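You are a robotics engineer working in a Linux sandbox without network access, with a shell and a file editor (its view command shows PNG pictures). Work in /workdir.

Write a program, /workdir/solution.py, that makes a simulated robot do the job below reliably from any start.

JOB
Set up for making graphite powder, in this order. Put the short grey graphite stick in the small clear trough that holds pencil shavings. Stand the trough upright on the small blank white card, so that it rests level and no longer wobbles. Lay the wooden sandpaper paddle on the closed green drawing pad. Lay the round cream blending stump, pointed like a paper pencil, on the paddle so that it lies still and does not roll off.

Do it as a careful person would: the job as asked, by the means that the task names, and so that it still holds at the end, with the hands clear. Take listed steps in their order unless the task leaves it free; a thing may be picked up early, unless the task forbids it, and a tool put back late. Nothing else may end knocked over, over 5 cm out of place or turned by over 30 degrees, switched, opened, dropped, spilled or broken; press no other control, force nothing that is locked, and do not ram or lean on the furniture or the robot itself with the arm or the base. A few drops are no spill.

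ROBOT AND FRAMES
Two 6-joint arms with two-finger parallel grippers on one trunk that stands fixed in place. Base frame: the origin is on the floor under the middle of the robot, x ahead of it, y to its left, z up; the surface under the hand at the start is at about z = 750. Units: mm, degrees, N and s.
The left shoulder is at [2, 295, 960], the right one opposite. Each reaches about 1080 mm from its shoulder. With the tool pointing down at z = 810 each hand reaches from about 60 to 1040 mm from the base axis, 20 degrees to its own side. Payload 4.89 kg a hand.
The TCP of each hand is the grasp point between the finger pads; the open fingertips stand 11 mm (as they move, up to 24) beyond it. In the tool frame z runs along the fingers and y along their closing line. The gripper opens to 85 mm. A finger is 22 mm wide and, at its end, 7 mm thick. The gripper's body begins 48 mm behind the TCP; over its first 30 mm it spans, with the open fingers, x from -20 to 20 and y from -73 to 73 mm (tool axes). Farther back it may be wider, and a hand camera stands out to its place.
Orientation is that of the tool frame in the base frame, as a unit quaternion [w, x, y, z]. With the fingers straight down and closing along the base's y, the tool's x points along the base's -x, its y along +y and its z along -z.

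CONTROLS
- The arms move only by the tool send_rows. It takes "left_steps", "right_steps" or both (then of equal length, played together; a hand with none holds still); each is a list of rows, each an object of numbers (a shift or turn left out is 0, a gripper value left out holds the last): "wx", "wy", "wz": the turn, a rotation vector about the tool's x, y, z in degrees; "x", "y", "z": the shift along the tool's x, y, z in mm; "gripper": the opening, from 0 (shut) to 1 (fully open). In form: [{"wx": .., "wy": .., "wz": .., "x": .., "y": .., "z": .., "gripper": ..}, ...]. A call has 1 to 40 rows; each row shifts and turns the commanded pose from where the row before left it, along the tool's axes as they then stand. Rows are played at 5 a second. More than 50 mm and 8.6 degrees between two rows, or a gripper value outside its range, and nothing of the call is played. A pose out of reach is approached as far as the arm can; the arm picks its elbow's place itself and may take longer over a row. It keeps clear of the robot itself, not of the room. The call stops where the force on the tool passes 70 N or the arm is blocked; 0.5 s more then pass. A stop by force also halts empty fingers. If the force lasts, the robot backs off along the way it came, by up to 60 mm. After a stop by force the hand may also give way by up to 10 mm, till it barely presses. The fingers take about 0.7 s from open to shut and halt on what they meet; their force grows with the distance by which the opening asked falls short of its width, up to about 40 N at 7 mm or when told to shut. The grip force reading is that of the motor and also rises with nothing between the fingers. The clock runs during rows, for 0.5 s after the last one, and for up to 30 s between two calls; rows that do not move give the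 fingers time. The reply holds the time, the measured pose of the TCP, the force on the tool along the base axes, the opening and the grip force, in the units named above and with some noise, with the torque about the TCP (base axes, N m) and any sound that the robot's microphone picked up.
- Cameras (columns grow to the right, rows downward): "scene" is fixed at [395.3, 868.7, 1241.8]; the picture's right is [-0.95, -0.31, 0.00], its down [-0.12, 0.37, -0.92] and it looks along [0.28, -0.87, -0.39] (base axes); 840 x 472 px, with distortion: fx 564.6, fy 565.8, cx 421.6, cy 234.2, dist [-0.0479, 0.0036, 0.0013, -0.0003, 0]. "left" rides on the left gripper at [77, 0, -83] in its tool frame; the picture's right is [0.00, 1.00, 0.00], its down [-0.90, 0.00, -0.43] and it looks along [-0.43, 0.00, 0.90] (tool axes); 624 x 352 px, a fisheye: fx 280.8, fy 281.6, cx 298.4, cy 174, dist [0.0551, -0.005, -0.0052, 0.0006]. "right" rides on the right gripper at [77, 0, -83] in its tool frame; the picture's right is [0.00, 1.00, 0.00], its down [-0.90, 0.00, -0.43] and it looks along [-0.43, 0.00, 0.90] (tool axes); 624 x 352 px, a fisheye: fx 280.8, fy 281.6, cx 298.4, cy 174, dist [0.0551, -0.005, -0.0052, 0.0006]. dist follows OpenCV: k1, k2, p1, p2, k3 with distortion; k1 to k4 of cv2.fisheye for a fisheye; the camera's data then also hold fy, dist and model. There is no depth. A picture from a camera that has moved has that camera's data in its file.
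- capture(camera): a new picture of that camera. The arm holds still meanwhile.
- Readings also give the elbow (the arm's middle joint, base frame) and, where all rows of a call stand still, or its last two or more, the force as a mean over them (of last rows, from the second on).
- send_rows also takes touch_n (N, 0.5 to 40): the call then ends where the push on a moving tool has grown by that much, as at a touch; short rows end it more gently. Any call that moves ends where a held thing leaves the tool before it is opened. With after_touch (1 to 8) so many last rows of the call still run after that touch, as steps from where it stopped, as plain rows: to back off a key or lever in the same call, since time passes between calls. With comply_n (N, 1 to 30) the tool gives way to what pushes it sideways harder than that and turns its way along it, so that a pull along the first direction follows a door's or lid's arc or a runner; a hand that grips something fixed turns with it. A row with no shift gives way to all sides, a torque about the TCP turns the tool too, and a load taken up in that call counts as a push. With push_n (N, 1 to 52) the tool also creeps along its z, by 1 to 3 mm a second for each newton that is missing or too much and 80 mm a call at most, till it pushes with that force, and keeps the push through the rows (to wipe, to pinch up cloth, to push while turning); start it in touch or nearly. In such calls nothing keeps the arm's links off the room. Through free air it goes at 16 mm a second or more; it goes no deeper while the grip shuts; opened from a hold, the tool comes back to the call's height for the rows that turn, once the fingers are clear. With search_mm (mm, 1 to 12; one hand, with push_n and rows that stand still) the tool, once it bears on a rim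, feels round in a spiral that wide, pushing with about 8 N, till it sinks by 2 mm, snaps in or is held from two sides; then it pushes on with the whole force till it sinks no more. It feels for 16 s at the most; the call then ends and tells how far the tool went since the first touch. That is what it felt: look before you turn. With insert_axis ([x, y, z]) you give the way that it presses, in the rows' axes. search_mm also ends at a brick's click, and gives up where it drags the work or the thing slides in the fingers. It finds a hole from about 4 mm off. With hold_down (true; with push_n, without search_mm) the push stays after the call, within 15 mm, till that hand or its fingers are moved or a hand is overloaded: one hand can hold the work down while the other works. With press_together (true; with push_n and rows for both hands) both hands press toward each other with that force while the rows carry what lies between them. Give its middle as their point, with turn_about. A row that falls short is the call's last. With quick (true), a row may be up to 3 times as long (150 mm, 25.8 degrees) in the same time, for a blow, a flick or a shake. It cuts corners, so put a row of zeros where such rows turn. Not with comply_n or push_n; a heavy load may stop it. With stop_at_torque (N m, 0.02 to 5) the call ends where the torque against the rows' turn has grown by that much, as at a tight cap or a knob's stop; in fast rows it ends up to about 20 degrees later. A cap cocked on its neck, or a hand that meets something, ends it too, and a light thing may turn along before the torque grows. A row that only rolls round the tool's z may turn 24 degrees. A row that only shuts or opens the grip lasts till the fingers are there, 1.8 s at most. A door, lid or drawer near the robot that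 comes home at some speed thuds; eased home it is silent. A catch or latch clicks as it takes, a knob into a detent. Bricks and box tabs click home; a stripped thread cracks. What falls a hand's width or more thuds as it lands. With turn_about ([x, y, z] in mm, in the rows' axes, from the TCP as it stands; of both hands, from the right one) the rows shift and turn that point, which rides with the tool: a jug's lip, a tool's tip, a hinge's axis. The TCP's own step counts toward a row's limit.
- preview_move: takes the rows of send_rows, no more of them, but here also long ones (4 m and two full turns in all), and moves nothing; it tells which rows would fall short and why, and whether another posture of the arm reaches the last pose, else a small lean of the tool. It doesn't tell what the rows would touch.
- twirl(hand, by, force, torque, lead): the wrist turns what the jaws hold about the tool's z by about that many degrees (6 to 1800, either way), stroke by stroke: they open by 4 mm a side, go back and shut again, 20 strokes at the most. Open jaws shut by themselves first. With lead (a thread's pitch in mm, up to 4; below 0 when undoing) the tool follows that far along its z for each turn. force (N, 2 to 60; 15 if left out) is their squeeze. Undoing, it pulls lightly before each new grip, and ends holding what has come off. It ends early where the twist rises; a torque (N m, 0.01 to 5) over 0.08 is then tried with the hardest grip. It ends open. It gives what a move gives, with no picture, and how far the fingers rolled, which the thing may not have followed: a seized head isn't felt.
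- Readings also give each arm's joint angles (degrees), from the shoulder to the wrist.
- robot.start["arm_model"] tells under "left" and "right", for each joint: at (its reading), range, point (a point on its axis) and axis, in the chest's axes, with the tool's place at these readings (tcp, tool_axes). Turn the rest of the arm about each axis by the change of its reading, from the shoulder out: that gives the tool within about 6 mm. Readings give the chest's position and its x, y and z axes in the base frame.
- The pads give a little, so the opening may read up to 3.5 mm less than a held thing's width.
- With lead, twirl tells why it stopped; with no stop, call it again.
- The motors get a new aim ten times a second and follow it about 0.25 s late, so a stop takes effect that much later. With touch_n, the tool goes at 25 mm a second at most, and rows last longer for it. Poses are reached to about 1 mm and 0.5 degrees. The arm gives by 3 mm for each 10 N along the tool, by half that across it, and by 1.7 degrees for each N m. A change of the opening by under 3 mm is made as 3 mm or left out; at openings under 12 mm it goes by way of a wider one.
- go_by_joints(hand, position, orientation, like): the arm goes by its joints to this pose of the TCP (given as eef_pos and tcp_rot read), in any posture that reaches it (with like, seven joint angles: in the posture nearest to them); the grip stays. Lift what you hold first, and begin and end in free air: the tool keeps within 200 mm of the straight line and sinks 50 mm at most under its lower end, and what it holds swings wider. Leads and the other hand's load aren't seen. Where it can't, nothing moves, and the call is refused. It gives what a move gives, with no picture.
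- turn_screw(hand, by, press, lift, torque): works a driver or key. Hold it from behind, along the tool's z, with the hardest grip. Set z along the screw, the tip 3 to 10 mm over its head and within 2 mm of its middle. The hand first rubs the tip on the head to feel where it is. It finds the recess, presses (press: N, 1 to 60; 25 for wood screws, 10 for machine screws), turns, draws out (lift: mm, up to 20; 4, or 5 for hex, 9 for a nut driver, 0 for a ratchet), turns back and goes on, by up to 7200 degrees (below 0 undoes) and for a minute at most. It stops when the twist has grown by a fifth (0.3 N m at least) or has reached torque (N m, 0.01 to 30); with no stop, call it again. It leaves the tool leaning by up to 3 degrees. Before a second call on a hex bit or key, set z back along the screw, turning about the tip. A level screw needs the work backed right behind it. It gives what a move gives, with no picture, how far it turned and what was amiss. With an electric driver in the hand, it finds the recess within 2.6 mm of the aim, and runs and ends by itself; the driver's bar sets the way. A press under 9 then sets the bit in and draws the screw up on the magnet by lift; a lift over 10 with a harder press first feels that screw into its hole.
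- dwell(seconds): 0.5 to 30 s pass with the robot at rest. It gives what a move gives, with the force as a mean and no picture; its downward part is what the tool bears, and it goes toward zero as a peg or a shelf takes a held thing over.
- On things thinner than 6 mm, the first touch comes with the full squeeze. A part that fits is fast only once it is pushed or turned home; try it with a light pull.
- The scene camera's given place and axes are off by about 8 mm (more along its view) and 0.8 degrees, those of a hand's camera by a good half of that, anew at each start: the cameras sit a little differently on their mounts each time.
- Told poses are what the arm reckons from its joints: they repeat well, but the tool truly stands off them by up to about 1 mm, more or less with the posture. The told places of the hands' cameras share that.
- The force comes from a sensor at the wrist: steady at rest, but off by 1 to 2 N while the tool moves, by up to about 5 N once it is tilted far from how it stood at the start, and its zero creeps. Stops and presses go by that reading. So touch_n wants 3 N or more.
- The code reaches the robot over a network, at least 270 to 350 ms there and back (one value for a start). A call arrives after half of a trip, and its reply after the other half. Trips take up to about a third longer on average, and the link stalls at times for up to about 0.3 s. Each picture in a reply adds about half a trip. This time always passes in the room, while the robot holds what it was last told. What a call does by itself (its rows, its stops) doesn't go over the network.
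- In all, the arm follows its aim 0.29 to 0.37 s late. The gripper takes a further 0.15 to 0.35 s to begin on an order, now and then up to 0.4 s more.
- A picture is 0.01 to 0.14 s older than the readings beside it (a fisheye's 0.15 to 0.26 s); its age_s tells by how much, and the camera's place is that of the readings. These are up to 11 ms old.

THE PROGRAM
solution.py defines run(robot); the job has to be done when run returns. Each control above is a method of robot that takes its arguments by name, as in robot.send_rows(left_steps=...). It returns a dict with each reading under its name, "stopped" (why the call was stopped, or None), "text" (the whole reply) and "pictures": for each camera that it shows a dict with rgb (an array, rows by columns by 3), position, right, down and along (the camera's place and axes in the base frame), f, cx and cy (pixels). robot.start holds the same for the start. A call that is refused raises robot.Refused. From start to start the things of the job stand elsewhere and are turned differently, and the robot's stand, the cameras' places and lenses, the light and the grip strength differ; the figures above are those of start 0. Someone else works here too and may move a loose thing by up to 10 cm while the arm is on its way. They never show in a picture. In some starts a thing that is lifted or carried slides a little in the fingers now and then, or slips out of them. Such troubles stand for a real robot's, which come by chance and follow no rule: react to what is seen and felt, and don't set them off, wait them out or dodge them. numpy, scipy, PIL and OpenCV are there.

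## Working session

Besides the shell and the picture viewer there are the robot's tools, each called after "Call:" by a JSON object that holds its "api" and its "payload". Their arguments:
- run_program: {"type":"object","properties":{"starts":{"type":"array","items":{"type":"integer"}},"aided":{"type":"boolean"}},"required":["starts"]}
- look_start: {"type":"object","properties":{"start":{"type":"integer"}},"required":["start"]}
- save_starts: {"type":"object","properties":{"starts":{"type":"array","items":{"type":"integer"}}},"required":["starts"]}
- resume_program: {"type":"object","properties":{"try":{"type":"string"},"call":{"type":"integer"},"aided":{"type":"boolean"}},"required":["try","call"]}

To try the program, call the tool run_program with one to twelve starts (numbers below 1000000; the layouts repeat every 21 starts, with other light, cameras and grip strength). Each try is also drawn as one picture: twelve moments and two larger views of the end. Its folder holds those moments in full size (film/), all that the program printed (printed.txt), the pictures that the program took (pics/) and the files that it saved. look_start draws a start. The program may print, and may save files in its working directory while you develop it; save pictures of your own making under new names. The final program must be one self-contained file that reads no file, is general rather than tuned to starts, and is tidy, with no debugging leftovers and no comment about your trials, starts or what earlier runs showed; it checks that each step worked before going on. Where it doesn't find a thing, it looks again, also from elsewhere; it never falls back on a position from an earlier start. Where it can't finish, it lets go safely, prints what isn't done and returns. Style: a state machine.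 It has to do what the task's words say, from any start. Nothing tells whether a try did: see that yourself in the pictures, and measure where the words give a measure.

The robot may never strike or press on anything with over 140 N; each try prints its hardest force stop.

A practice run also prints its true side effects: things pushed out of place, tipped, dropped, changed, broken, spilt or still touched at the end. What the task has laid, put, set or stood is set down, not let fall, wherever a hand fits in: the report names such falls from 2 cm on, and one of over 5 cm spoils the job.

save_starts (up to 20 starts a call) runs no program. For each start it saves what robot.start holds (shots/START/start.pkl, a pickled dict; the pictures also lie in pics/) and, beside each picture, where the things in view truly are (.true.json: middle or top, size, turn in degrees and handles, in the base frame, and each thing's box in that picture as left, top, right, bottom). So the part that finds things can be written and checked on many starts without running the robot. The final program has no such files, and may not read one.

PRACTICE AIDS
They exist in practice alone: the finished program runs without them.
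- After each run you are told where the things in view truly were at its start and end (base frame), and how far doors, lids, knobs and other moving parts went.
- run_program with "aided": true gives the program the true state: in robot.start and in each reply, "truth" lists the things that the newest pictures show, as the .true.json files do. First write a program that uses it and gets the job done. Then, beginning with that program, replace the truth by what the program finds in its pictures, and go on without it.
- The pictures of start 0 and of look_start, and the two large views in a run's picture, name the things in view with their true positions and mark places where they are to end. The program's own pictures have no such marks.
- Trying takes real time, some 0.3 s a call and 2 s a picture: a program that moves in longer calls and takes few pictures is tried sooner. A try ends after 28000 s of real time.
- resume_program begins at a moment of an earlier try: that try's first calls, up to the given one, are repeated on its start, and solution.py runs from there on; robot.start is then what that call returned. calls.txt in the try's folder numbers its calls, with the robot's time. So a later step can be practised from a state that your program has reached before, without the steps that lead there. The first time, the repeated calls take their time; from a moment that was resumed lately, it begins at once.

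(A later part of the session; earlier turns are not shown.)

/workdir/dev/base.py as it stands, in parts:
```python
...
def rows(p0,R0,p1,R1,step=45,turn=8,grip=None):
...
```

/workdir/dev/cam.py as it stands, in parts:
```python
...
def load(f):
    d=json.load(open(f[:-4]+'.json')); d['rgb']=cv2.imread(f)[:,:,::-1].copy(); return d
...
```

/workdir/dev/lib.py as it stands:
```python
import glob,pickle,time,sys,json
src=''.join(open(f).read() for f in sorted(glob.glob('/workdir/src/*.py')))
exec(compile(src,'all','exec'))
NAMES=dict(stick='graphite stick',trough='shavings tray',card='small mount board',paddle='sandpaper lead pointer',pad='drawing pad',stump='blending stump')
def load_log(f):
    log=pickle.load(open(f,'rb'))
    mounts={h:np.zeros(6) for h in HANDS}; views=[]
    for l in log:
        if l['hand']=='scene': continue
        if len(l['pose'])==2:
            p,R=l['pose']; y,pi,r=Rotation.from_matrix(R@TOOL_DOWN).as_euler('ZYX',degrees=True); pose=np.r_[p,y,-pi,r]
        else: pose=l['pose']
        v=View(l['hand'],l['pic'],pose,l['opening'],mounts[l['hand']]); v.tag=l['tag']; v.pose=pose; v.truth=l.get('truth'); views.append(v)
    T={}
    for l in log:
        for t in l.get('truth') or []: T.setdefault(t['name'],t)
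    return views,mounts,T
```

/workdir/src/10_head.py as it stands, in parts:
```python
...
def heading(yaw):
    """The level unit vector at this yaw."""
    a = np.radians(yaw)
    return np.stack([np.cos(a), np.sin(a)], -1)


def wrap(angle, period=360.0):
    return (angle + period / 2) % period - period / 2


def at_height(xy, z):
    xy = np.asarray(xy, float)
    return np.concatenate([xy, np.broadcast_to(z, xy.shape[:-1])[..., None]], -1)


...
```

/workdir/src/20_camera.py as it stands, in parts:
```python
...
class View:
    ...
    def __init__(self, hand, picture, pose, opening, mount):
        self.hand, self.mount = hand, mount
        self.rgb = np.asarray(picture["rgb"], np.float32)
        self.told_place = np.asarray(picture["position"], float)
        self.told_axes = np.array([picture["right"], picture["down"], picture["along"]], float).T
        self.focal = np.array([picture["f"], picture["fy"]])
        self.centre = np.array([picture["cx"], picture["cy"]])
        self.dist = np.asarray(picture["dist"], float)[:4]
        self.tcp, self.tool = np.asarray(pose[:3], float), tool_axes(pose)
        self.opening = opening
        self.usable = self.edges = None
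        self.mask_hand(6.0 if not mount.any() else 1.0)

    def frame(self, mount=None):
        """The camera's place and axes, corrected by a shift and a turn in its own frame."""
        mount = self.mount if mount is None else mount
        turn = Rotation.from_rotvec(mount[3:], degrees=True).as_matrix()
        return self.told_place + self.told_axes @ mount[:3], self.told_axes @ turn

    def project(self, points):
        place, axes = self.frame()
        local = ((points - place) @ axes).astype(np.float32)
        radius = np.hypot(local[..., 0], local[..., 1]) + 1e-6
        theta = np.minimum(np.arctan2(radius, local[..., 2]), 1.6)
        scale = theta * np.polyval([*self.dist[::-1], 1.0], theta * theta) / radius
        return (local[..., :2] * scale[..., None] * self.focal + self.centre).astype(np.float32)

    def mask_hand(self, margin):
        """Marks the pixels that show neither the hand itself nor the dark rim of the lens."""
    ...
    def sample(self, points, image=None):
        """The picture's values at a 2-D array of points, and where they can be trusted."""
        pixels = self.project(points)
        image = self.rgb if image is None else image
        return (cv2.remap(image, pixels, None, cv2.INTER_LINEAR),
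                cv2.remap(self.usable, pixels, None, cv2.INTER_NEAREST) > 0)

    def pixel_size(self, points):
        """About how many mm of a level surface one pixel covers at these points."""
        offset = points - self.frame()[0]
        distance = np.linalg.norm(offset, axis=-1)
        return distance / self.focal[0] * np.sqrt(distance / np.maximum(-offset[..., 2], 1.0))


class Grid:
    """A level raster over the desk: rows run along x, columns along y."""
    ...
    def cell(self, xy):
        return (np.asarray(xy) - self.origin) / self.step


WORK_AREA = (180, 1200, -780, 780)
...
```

View /workdir/view/a.png

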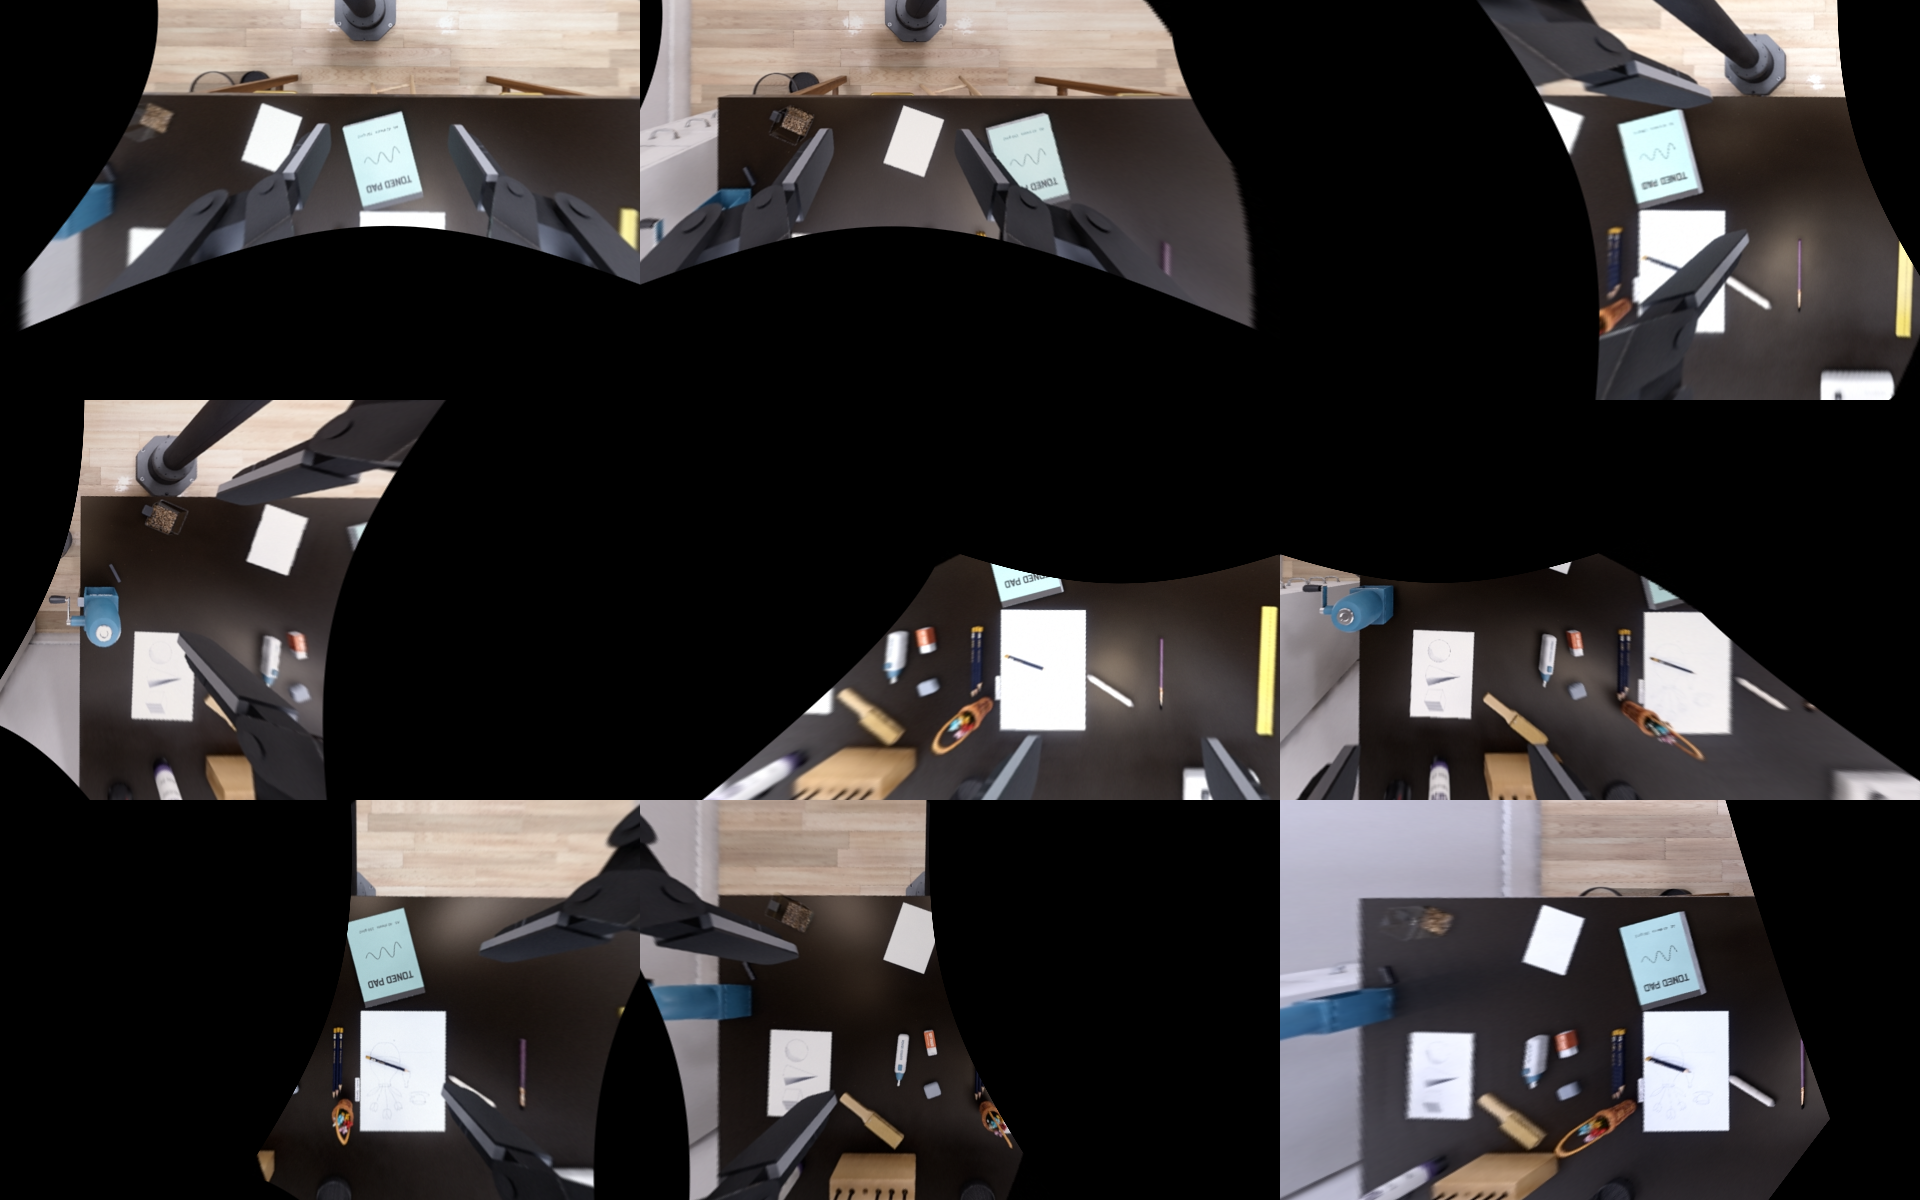

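```bash
cd /workdir; cat > dev/close.py <<'E'
import sys; sys.path.insert(0,'dev')
from lib import *
G=pickle.load(open('dev/gt.pkl','rb')); ims=[]
for s in range(11):
    views,mounts,T=load_log(f'runs/005_start{s}/log.pkl')
    for h in HANDS: mounts[h][:]=G[s][h]
    v=[v for v in views if v.tag=='shavings tray'][0]; t=T['shavings tray']
    c=np.array(t['centre'][:2])+10*heading(t['yaw']+90)
    g=Grid(-90,90,-80,80,0.4); P=c+g.xy[...,:1]*heading(t['yaw']+90)+g.xy[...,1:]*heading(t['yaw']+180)
    im,ok=v.sample(at_height(P,754)); im=(255*(im/255)**0.6).astype(np.uint8)[...,::-1].copy(); ims.append(im)
ims.append(ims[0]*0)
cv2.imwrite('view/a.png',np.vstack([np.hstack(ims[i:i+4]) for i in (0,4,8)]))
E
python dev/close.py
```

```text
(no output)
```

View /workdir/view/a.png

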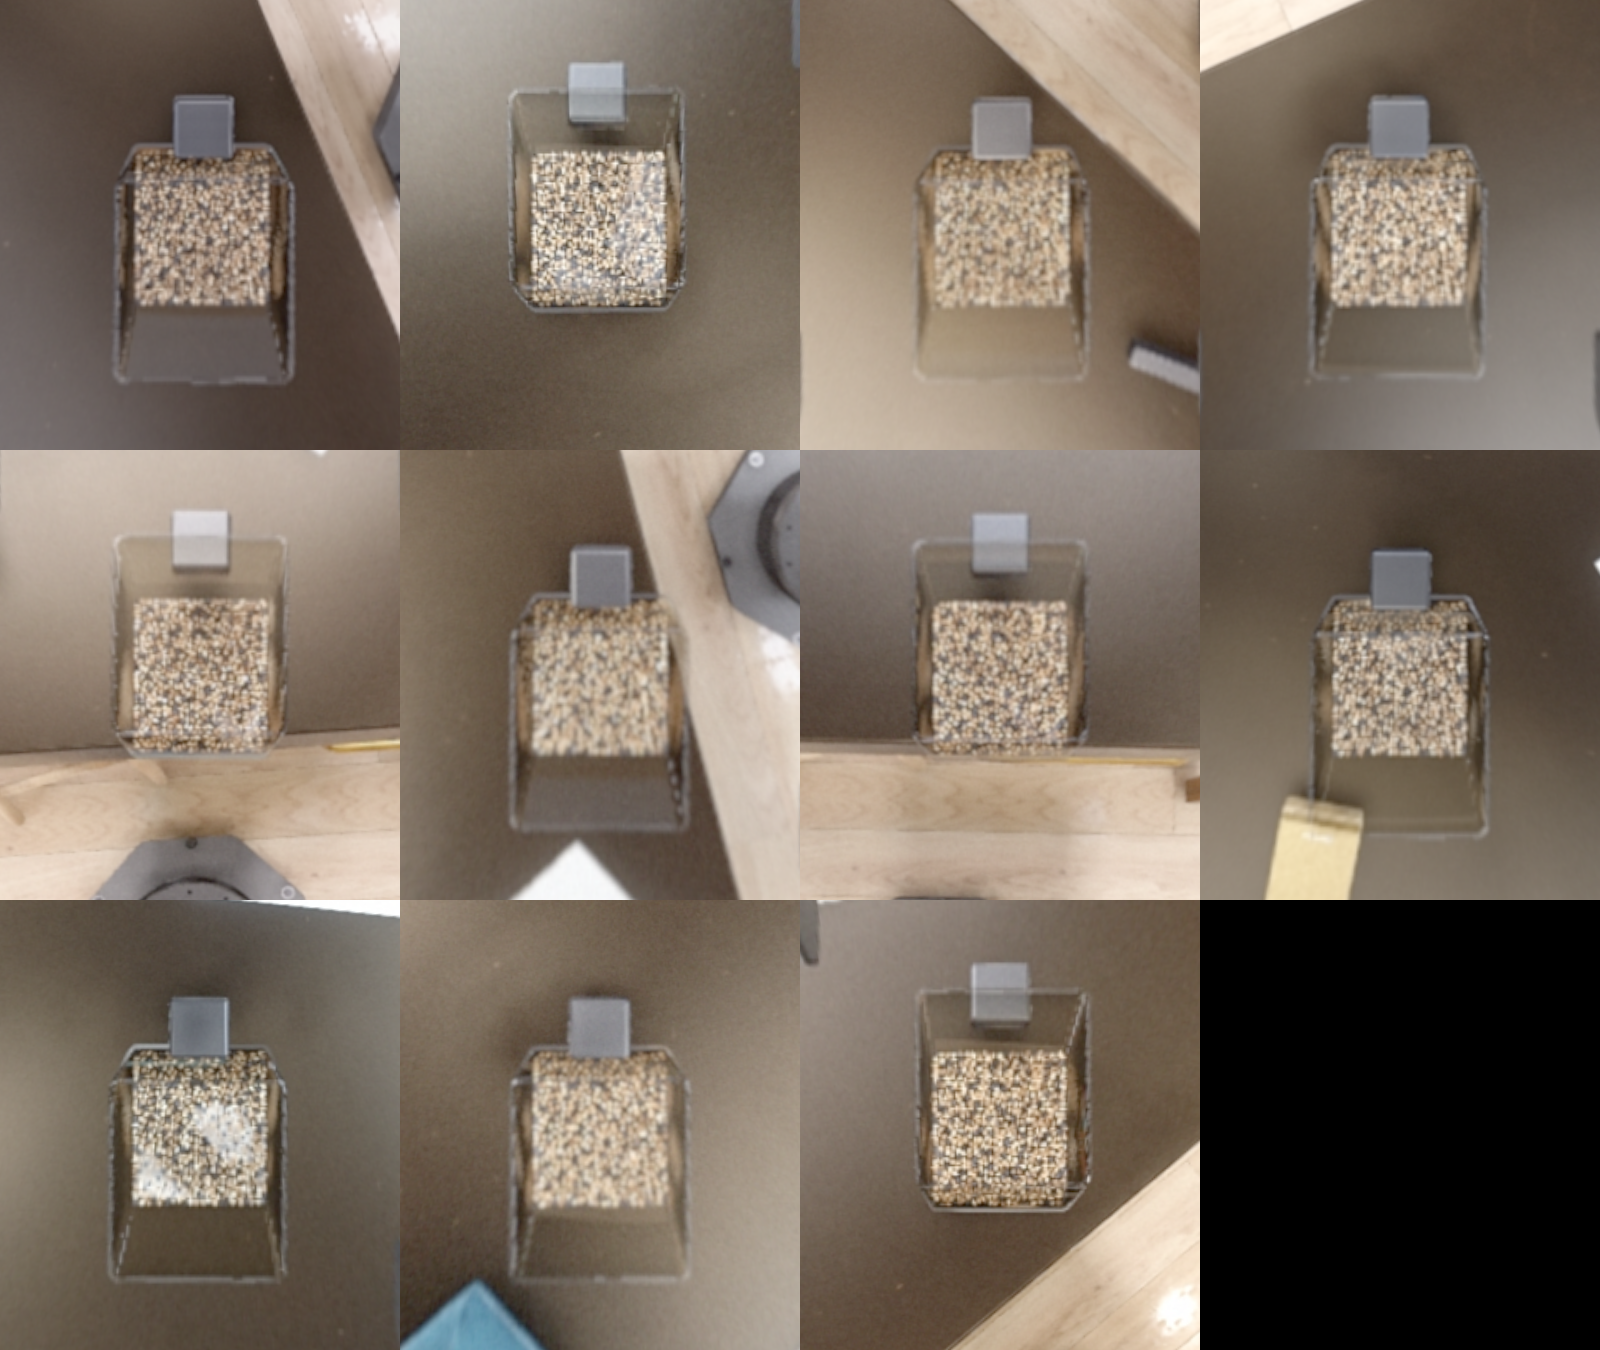

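```bash
cd /workdir; cat > dev/colours.py <<'E'
import sys; sys.path.insert(0,'dev')
from lib import *
np.set_printoptions(suppress=True,linewidth=170,precision=2)
G=pickle.load(open('dev/gt.pkl','rb'))
P={k:[] for k in ['stick','tab','bed','card','pad','head','handle','stump','desk']}
def patch(c,yaw,u0,u1,v0,v1,z):
    g=np.stack(np.meshgrid(np.linspace(u0,u1,12),np.linspace(v0,v1,12),indexing='ij'),-1)
    return at_height(np.array(c[:2])+g[...,:1]*heading(yaw)+g[...,1:]*heading(yaw+90),z)
for s in range(11):
    views,mounts,T=load_log(f'runs/005_start{s}/log.pkl')
    for h in HANDS: mounts[h][:]=G[s][h]
    t={k:T[n] for k,n in NAMES.items()}
    for v in views:
        v.mask_hand(2)
        L=np.log(v.rgb.mean(-1)+20); gx=cv2.Sobel(L,cv2.CV_32F,1,0)/8; gy=cv2.Sobel(L,cv2.CV_32F,0,1)/8
        a,b,c=[cv2.GaussianBlur(x,(0,0),2) for x in (gx*gx,gx*gy,gy*gy)]
        lam=np.sqrt(np.maximum((a+c)/2-np.hypot((a-c)/2,b),0))
        im=np.dstack([v.rgb,lam*1000])
        for k,(n,dy,r) in dict(stick=('stick',90,(-18,18,-1,1,757)),tab=('trough',90,(-40,-28,-7,7,769)),bed=('trough',90,(-12,32,-20,20,754)),card=('card',0,(-50,50,-35,35,752)),pad=('pad',0,(-55,55,-70,70,760)),head=('paddle',0,(5,75,-10,10,759)),handle=('paddle',0,(-80,-25,-6,6,755)),stump=('stump',0,(-45,45,-2,2,757)),desk=('stick',90,(-18,18,14,24,750))).items():
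            pts=patch(t[n]['centre'],t[n]['yaw']+dy,*r); val,ok=v.sample(pts,im); px=v.pixel_size(pts[6,6])
            if ok.all() and px<2.2:
                R,Gg,B,l=np.median(val.reshape(-1,4),0); P[k].append([R,Gg,B,(R-B)/max(R,B),(Gg-R)/max(R,Gg),(Gg-B)/max(B,Gg),l,px])
for k,p in P.items():
    p=np.array(p); print(k,len(p))
    for q in (0,5,50,95,100): print('   ',q,np.percentile(p,q,axis=0))
b=np.array(P['bed']); print(b[np.argsort(b[:,-1])][:,-2:].T)
E
python dev/colours.py
```

```text
stick 51
    0 [59.45 61.67 68.99 -0.22 -0.06 -0.18  5.29  0.66]
    5 [67.42 68.81 79.78 -0.18 -0.05 -0.15  8.05  0.7 ]
    50 [100.   103.96 112.6   -0.07  -0.01  -0.08  14.63   1.36]
    95 [198.91 203.92 208.26   0.02   0.07  -0.01  35.65   2.  ]
    100 [236.95 252.45 255.     0.06   0.09   0.01  45.32   2.16]
tab 54
    0 [48.69 49.66 55.45 -0.17 -0.08 -0.13  3.66  0.57]
    5 [58.74 57.6  62.73 -0.14 -0.07 -0.12  5.12  0.6 ]
    50 [85.8  84.93 86.93 -0.04 -0.01 -0.05 17.98  1.39]
    95 [126.67 131.51 137.19   0.08   0.05   0.02  48.62   1.9 ]
    100 [162.66 163.82 180.83   0.12   0.08   0.05  58.38   2.12]
bed 50
    0 [78.92 62.05 48.6   0.21 -0.24  0.13 40.21  0.69]
    5 [94.43 74.79 57.51  0.24 -0.23  0.15 47.06  0.71]
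    50 [130.1  103.03  79.52   0.36  -0.2    0.21  78.33   1.45]
    95 [158.69 133.37 109.85   0.43  -0.11   0.27 137.57   2.09]
    100 [165.16 148.06 129.04   0.47  -0.09   0.29 152.45   2.16]
card 30
    0 [221.   224.06 225.47  -0.02  -0.03  -0.01   0.69   0.88]
    5 [227.25 227.39 226.75  -0.02  -0.02  -0.01   0.87   1.11]
    50 [247.25 247.32 246.98  -0.     0.    -0.     1.39   1.59]
    95 [254.87 254.9  254.85   0.03   0.02   0.01   2.94   2.02]
    100 [255.   255.   255.     0.04   0.02   0.01   3.3    2.13]
pad 24
    0 [161.68 192.   192.13  -0.18   0.    -0.02   1.3    1.28]
    5 [173.46 204.71 200.93  -0.17   0.    -0.01   1.77   1.31]
    50 [227.96 246.79 241.17  -0.06   0.07  -0.     2.79   1.55]
    95 [254.28 254.74 254.83  -0.     0.16   0.03   6.99   1.95]
    100 [254.58 254.9  254.84  -0.     0.16   0.03   7.65   2.12]
head 45
    0 [164.84 134.4   81.88   0.24  -0.21   0.22   3.1    0.6 ]
    5 [180.94 145.01  89.81   0.29  -0.2    0.24   3.92   0.67]
    50 [217.98 190.97 130.56   0.4   -0.13   0.32   5.36   1.47]
    95 [254.54 240.05 178.45   0.51  -0.03   0.39   9.64   2.12]
    100 [254.73 253.34 186.49   0.55  -0.     0.43  11.03   2.19]
handle 44
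    0 [190.53 165.28 124.5    0.    -0.18   0.     1.76   0.6 ]
    5 [208.12 174.74 140.09   0.05  -0.15   0.04   2.34   0.64]
    50 [232.62 209.93 167.39   0.27  -0.1    0.19   4.05   1.5 ]
    95 [254.71 254.61 242.5    0.35  -0.     0.25   7.6    2.1 ]
    100 [255.   254.82 254.6    0.4    0.01   0.27   8.32   2.12]
stump 25
    0 [216.37 209.46 204.69  -0.    -0.05  -0.     1.21   0.68]
    5 [232.4  223.95 216.39   0.    -0.04   0.     1.43   0.7 ]
    50 [254.13 248.   240.7    0.03  -0.01   0.02   5.61   1.66]
    95 [255.   254.93 254.58   0.07   0.     0.05  16.29   1.96]
    100 [255.   255.   254.77   0.1    0.01   0.05  31.19   2.2 ]
desk 53
    0 [14.67 10.94 10.    0.02 -0.37  0.03  4.42  0.68]
    5 [23.25 17.44 12.52  0.17 -0.35  0.09  5.42  0.72]
    50 [47.41 35.75 28.06  0.42 -0.23  0.25 10.77  1.4 ]
    95 [117.55 100.51  89.49   0.57  -0.09   0.34  18.9    2.04]
    100 [166.53 150.97 136.73   0.61   0.01   0.38  24.62   2.15]
[[104.82  74.28 113.15 136.87 113.06 123.28 152.45  67.62 144.23  79.48 102.35  97.25  93.55  96.5  138.14  65.32  61.02  51.31  84.18  49.79  48.94  83.6   46.45
   70.63 118.49  83.04  80.73  86.84  73.57 121.9   66.92  86.79  60.07  71.21  87.45  72.15 107.54 108.67  76.06  60.09  40.21  81.68  67.43  66.34  77.17  47.81
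   58.11  48.07  52.49  41.68]
 [  0.69   0.7    0.71   0.71   0.72   0.74   0.74   0.74   0.75   0.76   0.78   0.97   1.06   1.16   1.25   1.27   1.29   1.33   1.34   1.34   1.34   1.41   1.43
    1.43   1.43   1.47   1.47   1.47   1.49   1.5    1.52   1.6    1.63   1.64   1.66   1.67   1.69   1.7    1.71   1.75   1.78   1.82   1.85   1.86   1.9    2.01
    2.09   2.1    2.11   2.16]]
```

```bash
cd /workdir; cat > dev/close2.py <<'E'
import sys; sys.path.insert(0,'dev')
from lib import *
G=pickle.load(open('dev/gt.pkl','rb')); rows=[[],[],[],[]]
for s in (0,1,2,5,7):
    views,mounts,T=load_log(f'runs/005_start{s}/log.pkl')
    for h in HANDS: mounts[h][:]=G[s][h]
    for r,(k,dy,z,L,W,st) in enumerate([('pad',90,760,120,90,.5),('paddle',0,759,100,36,.2*2.5),('stump',0,755.5,80,20,.5),('stick',90,757,35,18,.2)]):
        t=T[NAMES[k]]; g=Grid(-L,L,-W,W,st); P=at_height(np.array(t['centre'][:2])+g.xy[...,:1]*heading(t['yaw']+dy)+g.xy[...,1:]*heading(t['yaw']+dy+90),z)
        v=min([v for v in views if v.sample(P)[1].mean()>.8],key=lambda v:v.pixel_size(P.mean((0,1))))
        im=v.sample(P)[0].astype(np.uint8)[...,::-1].copy(); rows[r].append(im)
W=1800
def pad(a,h,w): return cv2.copyMakeBorder(a,0,h-a.shape[0],0,w-a.shape[1],0)
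a=np.hstack(rows[0]); b=np.hstack([pad(i,400,i.shape[1]) for i in rows[1]+rows[2]]); c=np.hstack(rows[3])
cv2.imwrite('view/a.png',np.vstack([pad(x,x.shape[0],W) for x in (a,b,c)]))
E
python dev/close2.py
```

```text
(no output)
```

View /workdir/view/a.png

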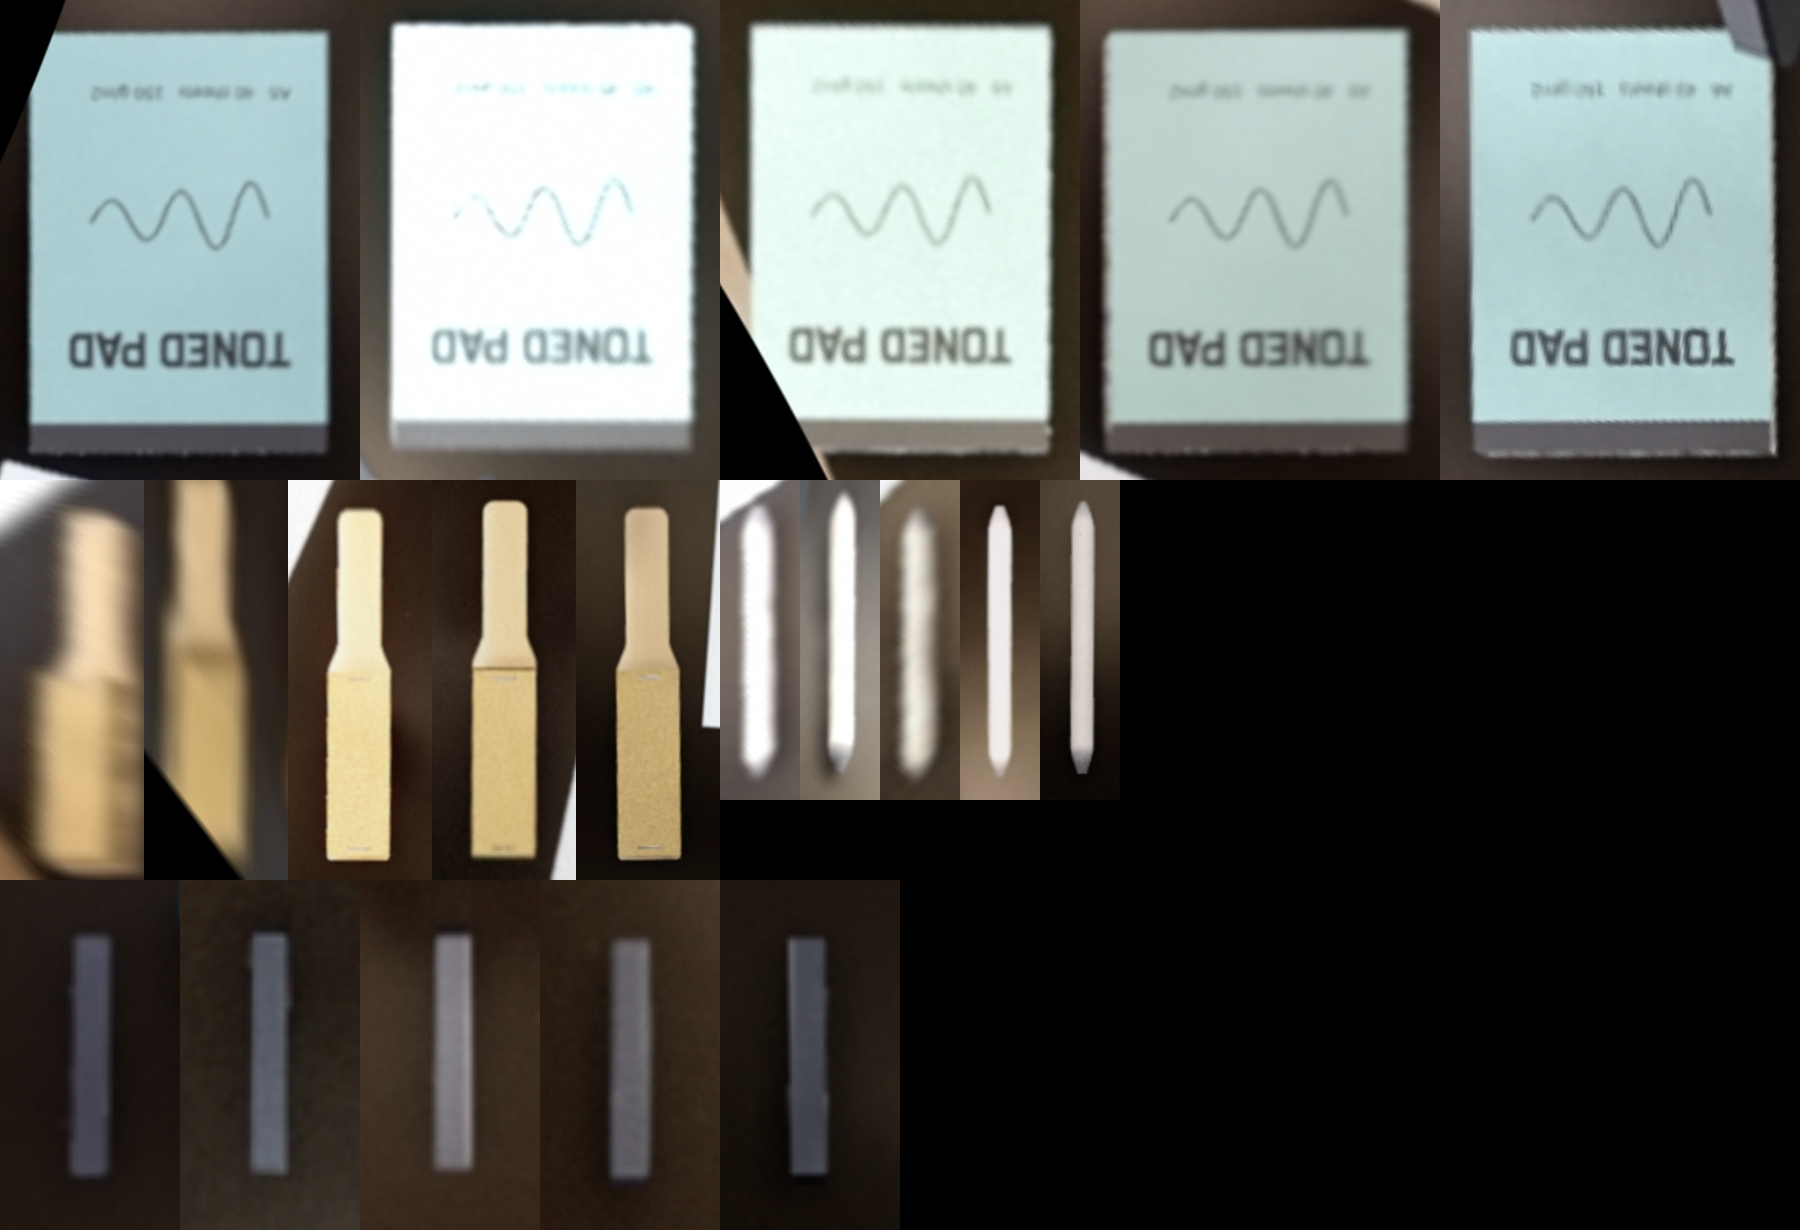

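```bash
cd /workdir; cat > src/30_things.py <<'E'


# ---------------------------------------------------------------- the things of the job
# Each thing has its own frame: u along its long axis, v across it, heights from its underside.
# A spot is (x, y, yaw) of that frame.

@dataclass(frozen=True)
class Mark:
    """One trait of a thing's looks: a cue that is expected (or, with `absent`, not) at some points."""
    cue: str
    points: np.ndarray
    height: float
    weight: float
    normal: float = 0.0
    absent: bool = False


def lattice(u0, u1, v0, v1, spacing):
    """Points that cover a rectangle, its rim included."""
    us, vs = (np.linspace(a, b, int(np.ceil((b - a) / spacing)) + 1) for a, b in ((u0, u1), (v0, v1)))
    return np.stack(np.meshgrid(us, vs, indexing="ij"), -1).reshape(-1, 2)


def area(cue, u0, u1, v0, v1, height, weight, absent=False):
    spacing = max(np.sqrt((u1 - u0) * (v1 - v0) / 24), (u1 - u0) / 12, (v1 - v0) / 12)
    return [Mark(cue, lattice(u0, u1, v0, v1, spacing), height, weight, absent=absent)]


def sides(u0, u1, half_width, height, weight, absent=False):
    """Two edges along u."""
    return [Mark("edge", lattice(u0, u1, v, v, (u1 - u0) / 14), height, weight, 90.0, absent)
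            for v in (-half_width, half_width)]


def end(u, half_width, height, weight):
    """An edge across u."""
    return [Mark("edge", lattice(u, u, -half_width, half_width, max(half_width / 6, 1.5)), height, weight)]


@dataclass(frozen=True, eq=False)
class Thing:
    name: str
    solids: tuple       # boxes (u0, u1, half width, height)
    marks: list
    key_cue: str        # the cue that its middle shows
    period: float       # the turn after which it looks the same
    grips: tuple = ()   # places to take it: (u, width, height of the fingertips, cost)
    max_pitch: float = 0.0
    max_roll: float = 0.0

    @property
    def length(self):
        return max(box[1] for box in self.solids) - min(box[0] for box in self.solids)

    @property
    def height(self):
        return max(box[3] for box in self.solids)

    def footprint(self, spacing=4.0):
        return np.concatenate([lattice(u0, u1, -v, v, spacing) for u0, u1, v, _ in self.solids])


STICK = Thing(
    "graphite stick", ((-23.5, 23.5, 3.5, 7.0),),
    area("grey", -20, 20, -1, 1, 7, 1.5) + sides(-20, 20, 3.6, 6.5, 1.0) + end(-23.5, 1.5, 7, 0.5)
    + end(23.5, 1.5, 7, 0.5) + sides(-38, -29, 3.6, 6.5, 0.3, True) + sides(29, 38, 3.6, 6.5, 0.3, True),
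    "grey", 180.0, ((0, 7, 1.5, 0), (-8, 7, 1.5, 4), (8, 7, 1.5, 4)), 16.0, 10.0)
TROUGH = Thing(
    "shavings trough", ((-34.0, 34.0, 29.0, 38.0), (-54.0, -34.0, 11.0, 19.0)),
    area("speckle", -25, 0, -22, 22, 4, 1.0) + area("speckle", 0, 26, -22, 22, 4, 1.0)
    + area("tan", -25, 26, -22, 22, 4, 1.0) + area("speckle", -20, 20, -45, -38, 4, 0.4, True)
    + area("speckle", -20, 20, 38, 45, 4, 0.4, True) + area("speckle", 42, 48, -20, 20, 4, 0.4, True)
    + sides(-28, 28, 28.3, 38, 0.5) + end(33.3, 24, 38, 0.3) + end(-33.3, 24, 38, 0.3)
    + area("grey", -50, -37, -7, 7, 19, 0.8) + sides(-51, -37, 11, 19, 0.4) + end(-54, 8, 19, 0.4),
    "speckle", 360.0, ((0, 58, 15, 0), (-10, 58, 15, 3), (10, 58, 15, 4)), 16.0, 0.0)
CARD = Thing(
    "white card", ((-74.0, 74.0, 52.5, 2.0),),
    area("pale", -66, 66, -45, 45, 2, 2.0) + area("speckle", -60, 60, -40, 40, 2, 1.0, True)
    + sides(-68, 68, 52.7, 2, 1.0) + end(-74.2, 47, 2, 1.0) + end(74.2, 47, 2, 1.0),
    "pale", 180.0)
PAD = Thing(
    "drawing pad", ((-105.0, 105.0, 74.0, 10.0),),
    area("pale", -95, 35, -65, 65, 10, 2.0) + area("speckle", 49, 58, -48, 48, 10, 1.5)
    + area("pale", 96, 100, -60, 60, 10, 0.5, True)
    + sides(-98, 85, 74.2, 10, 1.0) + end(-105.2, 68, 10, 1.0) + end(91, 68, 10, 1.0),
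    "pale", 360.0)
PADDLE = Thing(
    "sandpaper paddle", ((-6.0, 90.0, 16.0, 9.0), (-20.0, -6.0, 15.0, 5.0), (-90.0, -20.0, 11.0, 5.0)),
    area("sand", 0, 84, -11, 11, 9, 2.0) + area("bright", -84, -12, -7, 7, 5, 1.0)
    + sides(-2, 86, 16.1, 8, 1.0) + sides(-84, -24, 11.1, 5, 0.7) + end(90, 12, 8, 0.5) + end(-90, 6, 5, 0.5),
    "bright", 360.0, ((15, 32, 1.5, 0), (32, 32, 1.5, 3), (50, 32, 1.5, 8), (-36, 22, 1.5, 14)), 32.0, 6.0)
STUMP = Thing(
    "blending stump", ((-67.5, 67.5, 5.5, 11.0),),
    area("pale", -52, 52, -2, 2, 9, 2.0) + sides(-54, 0, 5.8, 5.5, 0.6) + sides(0, 54, 5.8, 5.5, 0.6)
    + sides(-82, -68, 5.8, 5.5, 0.3, True) + sides(68, 82, 5.8, 5.5, 0.3, True)
    + end(-67, 1.5, 5.5, 0.15) + end(67, 1.5, 5.5, 0.15),
    "pale", 180.0, ((0, 11, 1.5, 0), (-20, 11, 1.5, 3), (20, 11, 1.5, 3), (-38, 11, 1.5, 9), (38, 11, 1.5, 9)),
    32.0, 12.0)
THINGS = (STICK, TROUGH, CARD, PADDLE, PAD, STUMP)
STEPS = ((STICK, TROUGH), (TROUGH, CARD), (PADDLE, PAD), (STUMP, PADDLE))


def to_desk(spots, points):
    """Points of a thing's frame in the base frame, for one spot or an array of spots."""
    spots = np.asarray(spots)[..., None, :]
    u, v = np.asarray(points, spots.dtype).T
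    cos, sin = np.cos(np.radians(spots[..., 2])), np.sin(np.radians(spots[..., 2]))
    return np.stack([spots[..., 0] + cos * u - sin * v, spots[..., 1] + sin * u + cos * v], -1)


def to_thing(spot, xy):
    """Points of the base frame in the frame of a thing at this spot."""
    return (np.asarray(xy) - spot[:2]) @ np.stack([heading(spot[2]), heading(spot[2] + 90)], -1)
E
cat > src/40_finding.py <<'E'


# ---------------------------------------------------------------- finding things in pictures

def ramp(values, zero, one):
    return np.clip((values - zero) / (one - zero), 0, 1)


def picture_cues(rgb):
    """How well each pixel fits each kind of surface, from 0 to 1."""
    r, g, b = cv2.split(cv2.GaussianBlur(rgb, (0, 0), 0.7))
    most, least = np.maximum(np.maximum(r, g), b) + 4, np.minimum(np.minimum(r, g), b)
    warmth = (r - b) / most
    shade = np.log(rgb.mean(-1) + 20)
    dx, dy = (cv2.Sobel(shade, cv2.CV_32F, *order, scale=1 / 8) for order in ((1, 0), (0, 1)))
    xx, xy, yy = (cv2.GaussianBlur(product, (0, 0), 2) for product in (dx * dx, dx * dy, dy * dy))
    grain = np.sqrt(np.maximum((xx + yy) / 2 - np.hypot((xx - yy) / 2, xy), 0))
    return {"pale": ramp(least, 115, 155) * ramp(warmth, 0.19, 0.11),
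            "bright": ramp(r, 120, 165) * ramp(warmth, -0.12, -0.04),
            "sand": ramp(r, 115, 160) * ramp((g - b) / most, 0.08, 0.18),
            "grey": ramp(warmth, 0.17, 0.06) * ramp(warmth, -0.42, -0.28) * ramp(most, 35, 58),
            "tan": ramp(cv2.GaussianBlur(warmth, (0, 0), 2), 0.03, 0.14) * ramp(most, 30, 55),
            "speckle": ramp(grain, 0.022, 0.042)}


class Evidence:
    """What some views show of level planes over a patch of the desk, fused by their sharpness."""

    def __init__(self, views, grid):
        self.views, self.grid = views, grid
        self.planes, self.layers = {}, {}

    def plane(self, z):
        """For each view: where the plane's cells are in its picture, and how much each counts."""
        if z not in self.planes:
            points, entries = at_height(self.grid.xy, z).astype(np.float32), []
            for view in self.views:
                pixels, size = view.project(points), view.pixel_size(points)
                seen = cv2.remap(view.usable, pixels, None, cv2.INTER_NEAREST) * (size < 3.5).astype(np.uint8)
                entries.append((view, pixels, (cv2.erode(seen, None, iterations=2) / size ** 4).astype(np.float32)))
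            self.planes[z] = entries
        return self.planes[z]

    def edges(self, rgb):
        """Edge strength, 1 on a crisp edge, times the cosine and sine of twice its normal's angle."""
        shade = cv2.GaussianBlur(np.sqrt(rgb + 10), (0, 0), 0.7)
        dx, dy = (cv2.Sobel(shade, cv2.CV_32F, *order, scale=1 / 8) for order in ((0, 1), (1, 0)))
        xx, xy, yy = ((a * b) @ np.ones(3, np.float32) for a, b in ((dx, dx), (dx, dy), (dy, dy)))
        strongest = cv2.dilate(xx + yy, np.ones((3, 3), np.uint8)) + (0.15 * self.grid.step) ** 2
        return np.dstack([xx - yy, 2 * xy]) / strongest[..., None]

    def layer(self, cue, z, blur):
        """The cue where it is seen, with the share that is seen as the last channel."""
        key = (cue, z, blur)
        if key in self.layers:
            return self.layers[key]
        if blur:
            layer = cv2.GaussianBlur(self.layer(cue, z, 0), (0, 0), blur / self.grid.step)
            if cue == "edge":
                layer[..., :2] *= np.hypot(1, 0.8 * blur / self.grid.step)
        else:
            total, weights = 0.0, 1e-9
            for view, pixels, weight in self.plane(z):
                if cue == "edge":
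                    values = self.edges(cv2.remap(view.rgb, pixels, None, cv2.INTER_LINEAR))
                else:
                    values = cv2.remap(view.cues[cue], pixels, None, cv2.INTER_LINEAR)[..., None]
                total, weights = total + values * weight[..., None], weights + weight[..., None]
            layer = np.dstack([total / weights, weights > 1e-6]).astype(np.float32)
        self.layers[key] = layer
        return layer

    def match(self, marks, spots, floor, blur, level=None):
        """How well the marks are met at each spot, from 0 to 1, and which share of them is seen.

        With `level`, all marks are looked for at that one height, which is quicker.
        """
        spots = np.asarray(spots, np.float32)
        score, share = np.zeros(len(spots)), np.zeros(len(spots))
        for mark in marks:
            layer = self.layer(mark.cue, floor + (level or mark.height), blur)
            cells = self.grid.cell(to_desk(spots, mark.points))[..., ::-1].astype(np.float32)
            mean = np.concatenate([cv2.remap(layer, cells[i:i + 30000], None, cv2.INTER_LINEAR).mean(1)
                                   for i in range(0, len(cells), 30000)])
            seen, value = mean[:, -1], mean[:, 0]
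            if mark.cue == "edge":
                value = np.clip((mean[:, :2] * heading(2 * (spots[:, 2] + mark.normal))).sum(1), 0, seen)
            value = (seen - value if mark.absent else value) + UNSEEN * (1 - seen)
            score += mark.weight * np.log(0.1 + 0.9 * np.clip(value, 0, 1))
            share += mark.weight * seen
        weight = sum(mark.weight for mark in marks)
        return np.exp(score / weight), share / weight


UNSEEN = 0.45


@dataclass
class Sighting:
    spot: np.ndarray
    score: float
    seen: float


def fit(thing, views, spot, floor, slack=5.0):
    """Moves a guess to where the thing's marks fit best, in ever finer steps."""
    reach = thing.length / 2 + 30 + slack
    sharpest = min(view.pixel_size(at_height(spot[:2], floor)) for view in views)
    step = float(np.clip(max(sharpest, thing.length / 200), 0.6, 1.5))
    evidence = Evidence(views, Grid(spot[0] - reach, spot[0] + reach, spot[1] - reach, spot[1] + reach, step))
    offsets = np.array(list(itertools.product((0, -1, 1, -2, 2), repeat=3)), float)
    offsets[:, 2] *= np.degrees(2.5 / thing.length)
    for stride, blur in ((slack / 2, 2.5), (1.5, 1.5), (1.5, 1.5), (0.7, 1.0), (0.7, 1.0), (0.3, 1.0)):
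        trials = np.c_[to_desk(spot, offsets[:, :2] * stride), spot[2] + offsets[:, 2] * stride]
        score, seen = evidence.match(thing.marks, trials, floor, blur)
        best = np.argmax(score - 0.001 * np.abs(offsets).sum(1) * stride)
        spot = trials[best]
    return Sighting(spot, score[best], seen[best])


def guesses(thing, evidence, floor, allowed, count):
    """The most likely spots of a thing among the cells that `allowed` lets through."""
    grid, level = evidence.grid, 6.0
    width = min(2 * thing.solids[0][2], 40)
    spacing = 3.0 if width < 20 else 4.5 if thing.length < 200 else 6.0
    every = max(1, round(spacing / grid.step))
    key = evidence.layer(thing.key_cue, floor + level, width / 5)[::every, ::every]
    xy = grid.xy[::every, ::every]
    xy = xy[(key[..., 0] > 0.4 * key[..., 1]) | (key[..., 1] < 0.5)]
    xy = xy[allowed(xy)]
    if len(xy) == 0:
        return []
    turn = min(np.degrees(3.2 * spacing / thing.length), 10)
    yaws = np.linspace(0, thing.period, int(thing.period / turn), endpoint=False)
    spots = np.c_[np.repeat(xy, len(yaws), 0), np.tile(yaws, len(xy))]
    marks = [mark for mark in thing.marks if mark.height < 12]
    for stride, keep in ((5, 6000), (1, None)):
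        thinned = [replace(mark, points=mark.points[stride // 2::stride]) for mark in marks]
        score, _ = evidence.match(thinned, spots, floor, 0.6 * spacing, level)
        order = np.argsort(-score)[:keep]
        spots = spots[order]
    chosen = []
    while len(spots) and len(chosen) < count:
        chosen.append(spots[0])
        spots = spots[(np.linalg.norm(spots[:, :2] - spots[0, :2], axis=1) > 0.3 * thing.length)
                      | (np.abs(wrap(spots[:, 2] - spots[0, 2], thing.period)) > 30)]
    return chosen
E
python - <<'E'
import re
s=open('/workdir/src/20_camera.py').read()
s=s.replace("        self.usable = self.edges = None\n","        self.cues = picture_cues(self.rgb)\n        self.usable = self.edges = None\n")
open('/workdir/src/20_camera.py','w').write(s)
E
cat >> dev/lib.py <<'E'
KEY=dict(stick=STICK,trough=TROUGH,card=CARD,paddle=PADDLE,pad=PAD,stump=STUMP)
def true_spot(k,t):
    dy=dict(stick=90,trough=90,pad=90).get(k,0); c=np.array(t['centre'][:2],float)
    if k=='trough': c=c+10*heading(t['yaw']+90)
    return np.r_[c,t['yaw']+dy]
def spot_err(th,s,t): return np.r_[to_thing(t,s[:2]),wrap(s[2]-t[2],th.period)]
np.set_printoptions(suppress=True,linewidth=170,precision=2)
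E
cat > dev/t_survey.py <<'E'
import sys; sys.path.insert(0,'dev')
from lib import *
M=pickle.load(open('dev/mounts.pkl','rb'))
for s in map(int,sys.argv[1:]):
    views,mounts,T=load_log(f'runs/005_start{s}/log.pkl')
    for h in HANDS: mounts[h][:]=M[s][h]
    for v in views: v.mask_hand(2)
    sv=[v for v in views if v.tag in('survey','start')]
    ev=Evidence(sv,Grid(*WORK_AREA,1.5))
    for k,th in KEY.items():
        t0=time.time(); tr=true_spot(k,T[NAMES[k]])
        seen=ev.layer('pale',756.,0)[...,1]
        gs=guesses(th,ev,DESK,lambda xy:seen[tuple(ev.grid.cell(xy).astype(int).T)]>0,4); t1=time.time()
        fs=[fit(th,sv,g,DESK) for g in gs]
        print(s,k,'%.1f+%.1fs'%(t1-t0,time.time()-t1),' | '.join('%.2f/%.1f %s'%(f.score,f.seen,spot_err(th,f.spot,tr).round(1) if np.linalg.norm(f.spot[:2]-tr[:2])<30 else f.spot.round()) for f in fs))
E
python dev/t_survey.py 0 1
```

```text
0 stick 2.4+0.1s 0.84/1.0 [ 0.4  0.1 -0.2] | 0.61/1.0 [ 888. -410.  110.] | 0.67/0.8 [1198. -495.   52.] | 0.66/0.6 [1195. -528.  120.]
0 trough 0.3+0.2s 0.73/1.0 [ 0.2 -1.7 -1.8] | 0.43/1.0 [  0.8  -2.3 179.3] | 0.42/1.0 [  2.2   2.3 -86. ] | 0.41/1.0 [ 5.  -3.8 88.6]
0 card 0.9+0.1s 0.87/1.0 [ 0.7  0.4 -0.3] | 0.71/1.0 [ 935. -398.   88.] | 0.68/1.0 [ 827. -394.   88.] | 0.57/1.0 [546. 146. 105.]
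0 paddle 4.8+0.3s 0.87/1.0 [-1.1 -1.6 -1.2] | 0.70/1.0 [932. 752.   0.] | 0.66/1.0 [802. 756. 177.] | 0.66/1.0 [935. 752. 176.]
0 pad 1.3+0.2s 0.89/1.0 [ 0.2  0.2 -0. ] | 0.61/1.0 [-14.6   0.2 180. ] | 0.48/0.3 [1100. -739.  286.] | 0.46/0.4 [198. 688.  85.]
0 stump 3.9+0.2s 0.81/1.0 [ 1.2 -1.8  0.3] | 0.80/0.9 [1119.  622.   91.] | 0.68/0.7 [ 258. -702.   -1.] | 0.64/1.0 [ 974. -406.   89.]
1 stick 2.2+0.1s 0.63/1.0 [1177. -453.   10.] | 0.81/1.0 [-0.6 -0.   0.2] | 0.65/1.0 [1078.  653.  105.] | 0.65/1.0 [ 843. -456.  108.]
1 trough 0.5+0.2s 0.76/1.0 [ 0.1 -1.1 -0.2] | 0.45/1.0 [   1.3   -1.1 -178.9] | 0.40/1.0 [ 8.2  7.3 34.6] | 0.37/1.0 [ 16.5   7.3 -36.3]
1 card 0.9+0.1s 0.70/0.7 [1142.  557.   -1.] | 0.84/1.0 [-0.3 -0.3  0.1] | 0.63/0.8 [1140.  579.   88.] | 0.66/1.0 [ 776. -443.   88.]
1 paddle 4.7+0.3s 0.84/1.0 [ 0.6 -0.7  1.3] | 0.65/1.0 [753. 708.   0.] | 0.64/1.0 [753. 708. 176.] | 0.62/1.0 [886. 704.   0.]
1 pad 1.3+0.2s 0.75/1.0 [-1.7  0.6 -0.2] | 0.63/0.4 [1179.  576.   -1.] | 0.61/0.7 [1131.  595.  270.] | 0.58/0.6 [1132.  608.   89.]
1 stump 4.0+0.1s 0.83/1.0 [-8.8  0.4 -0.3] | 0.78/1.0 [1073.  609.   93.] | 0.76/1.0 [1074.  572.   85.] | 0.68/1.0 [ 417. -733.    1.]
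```

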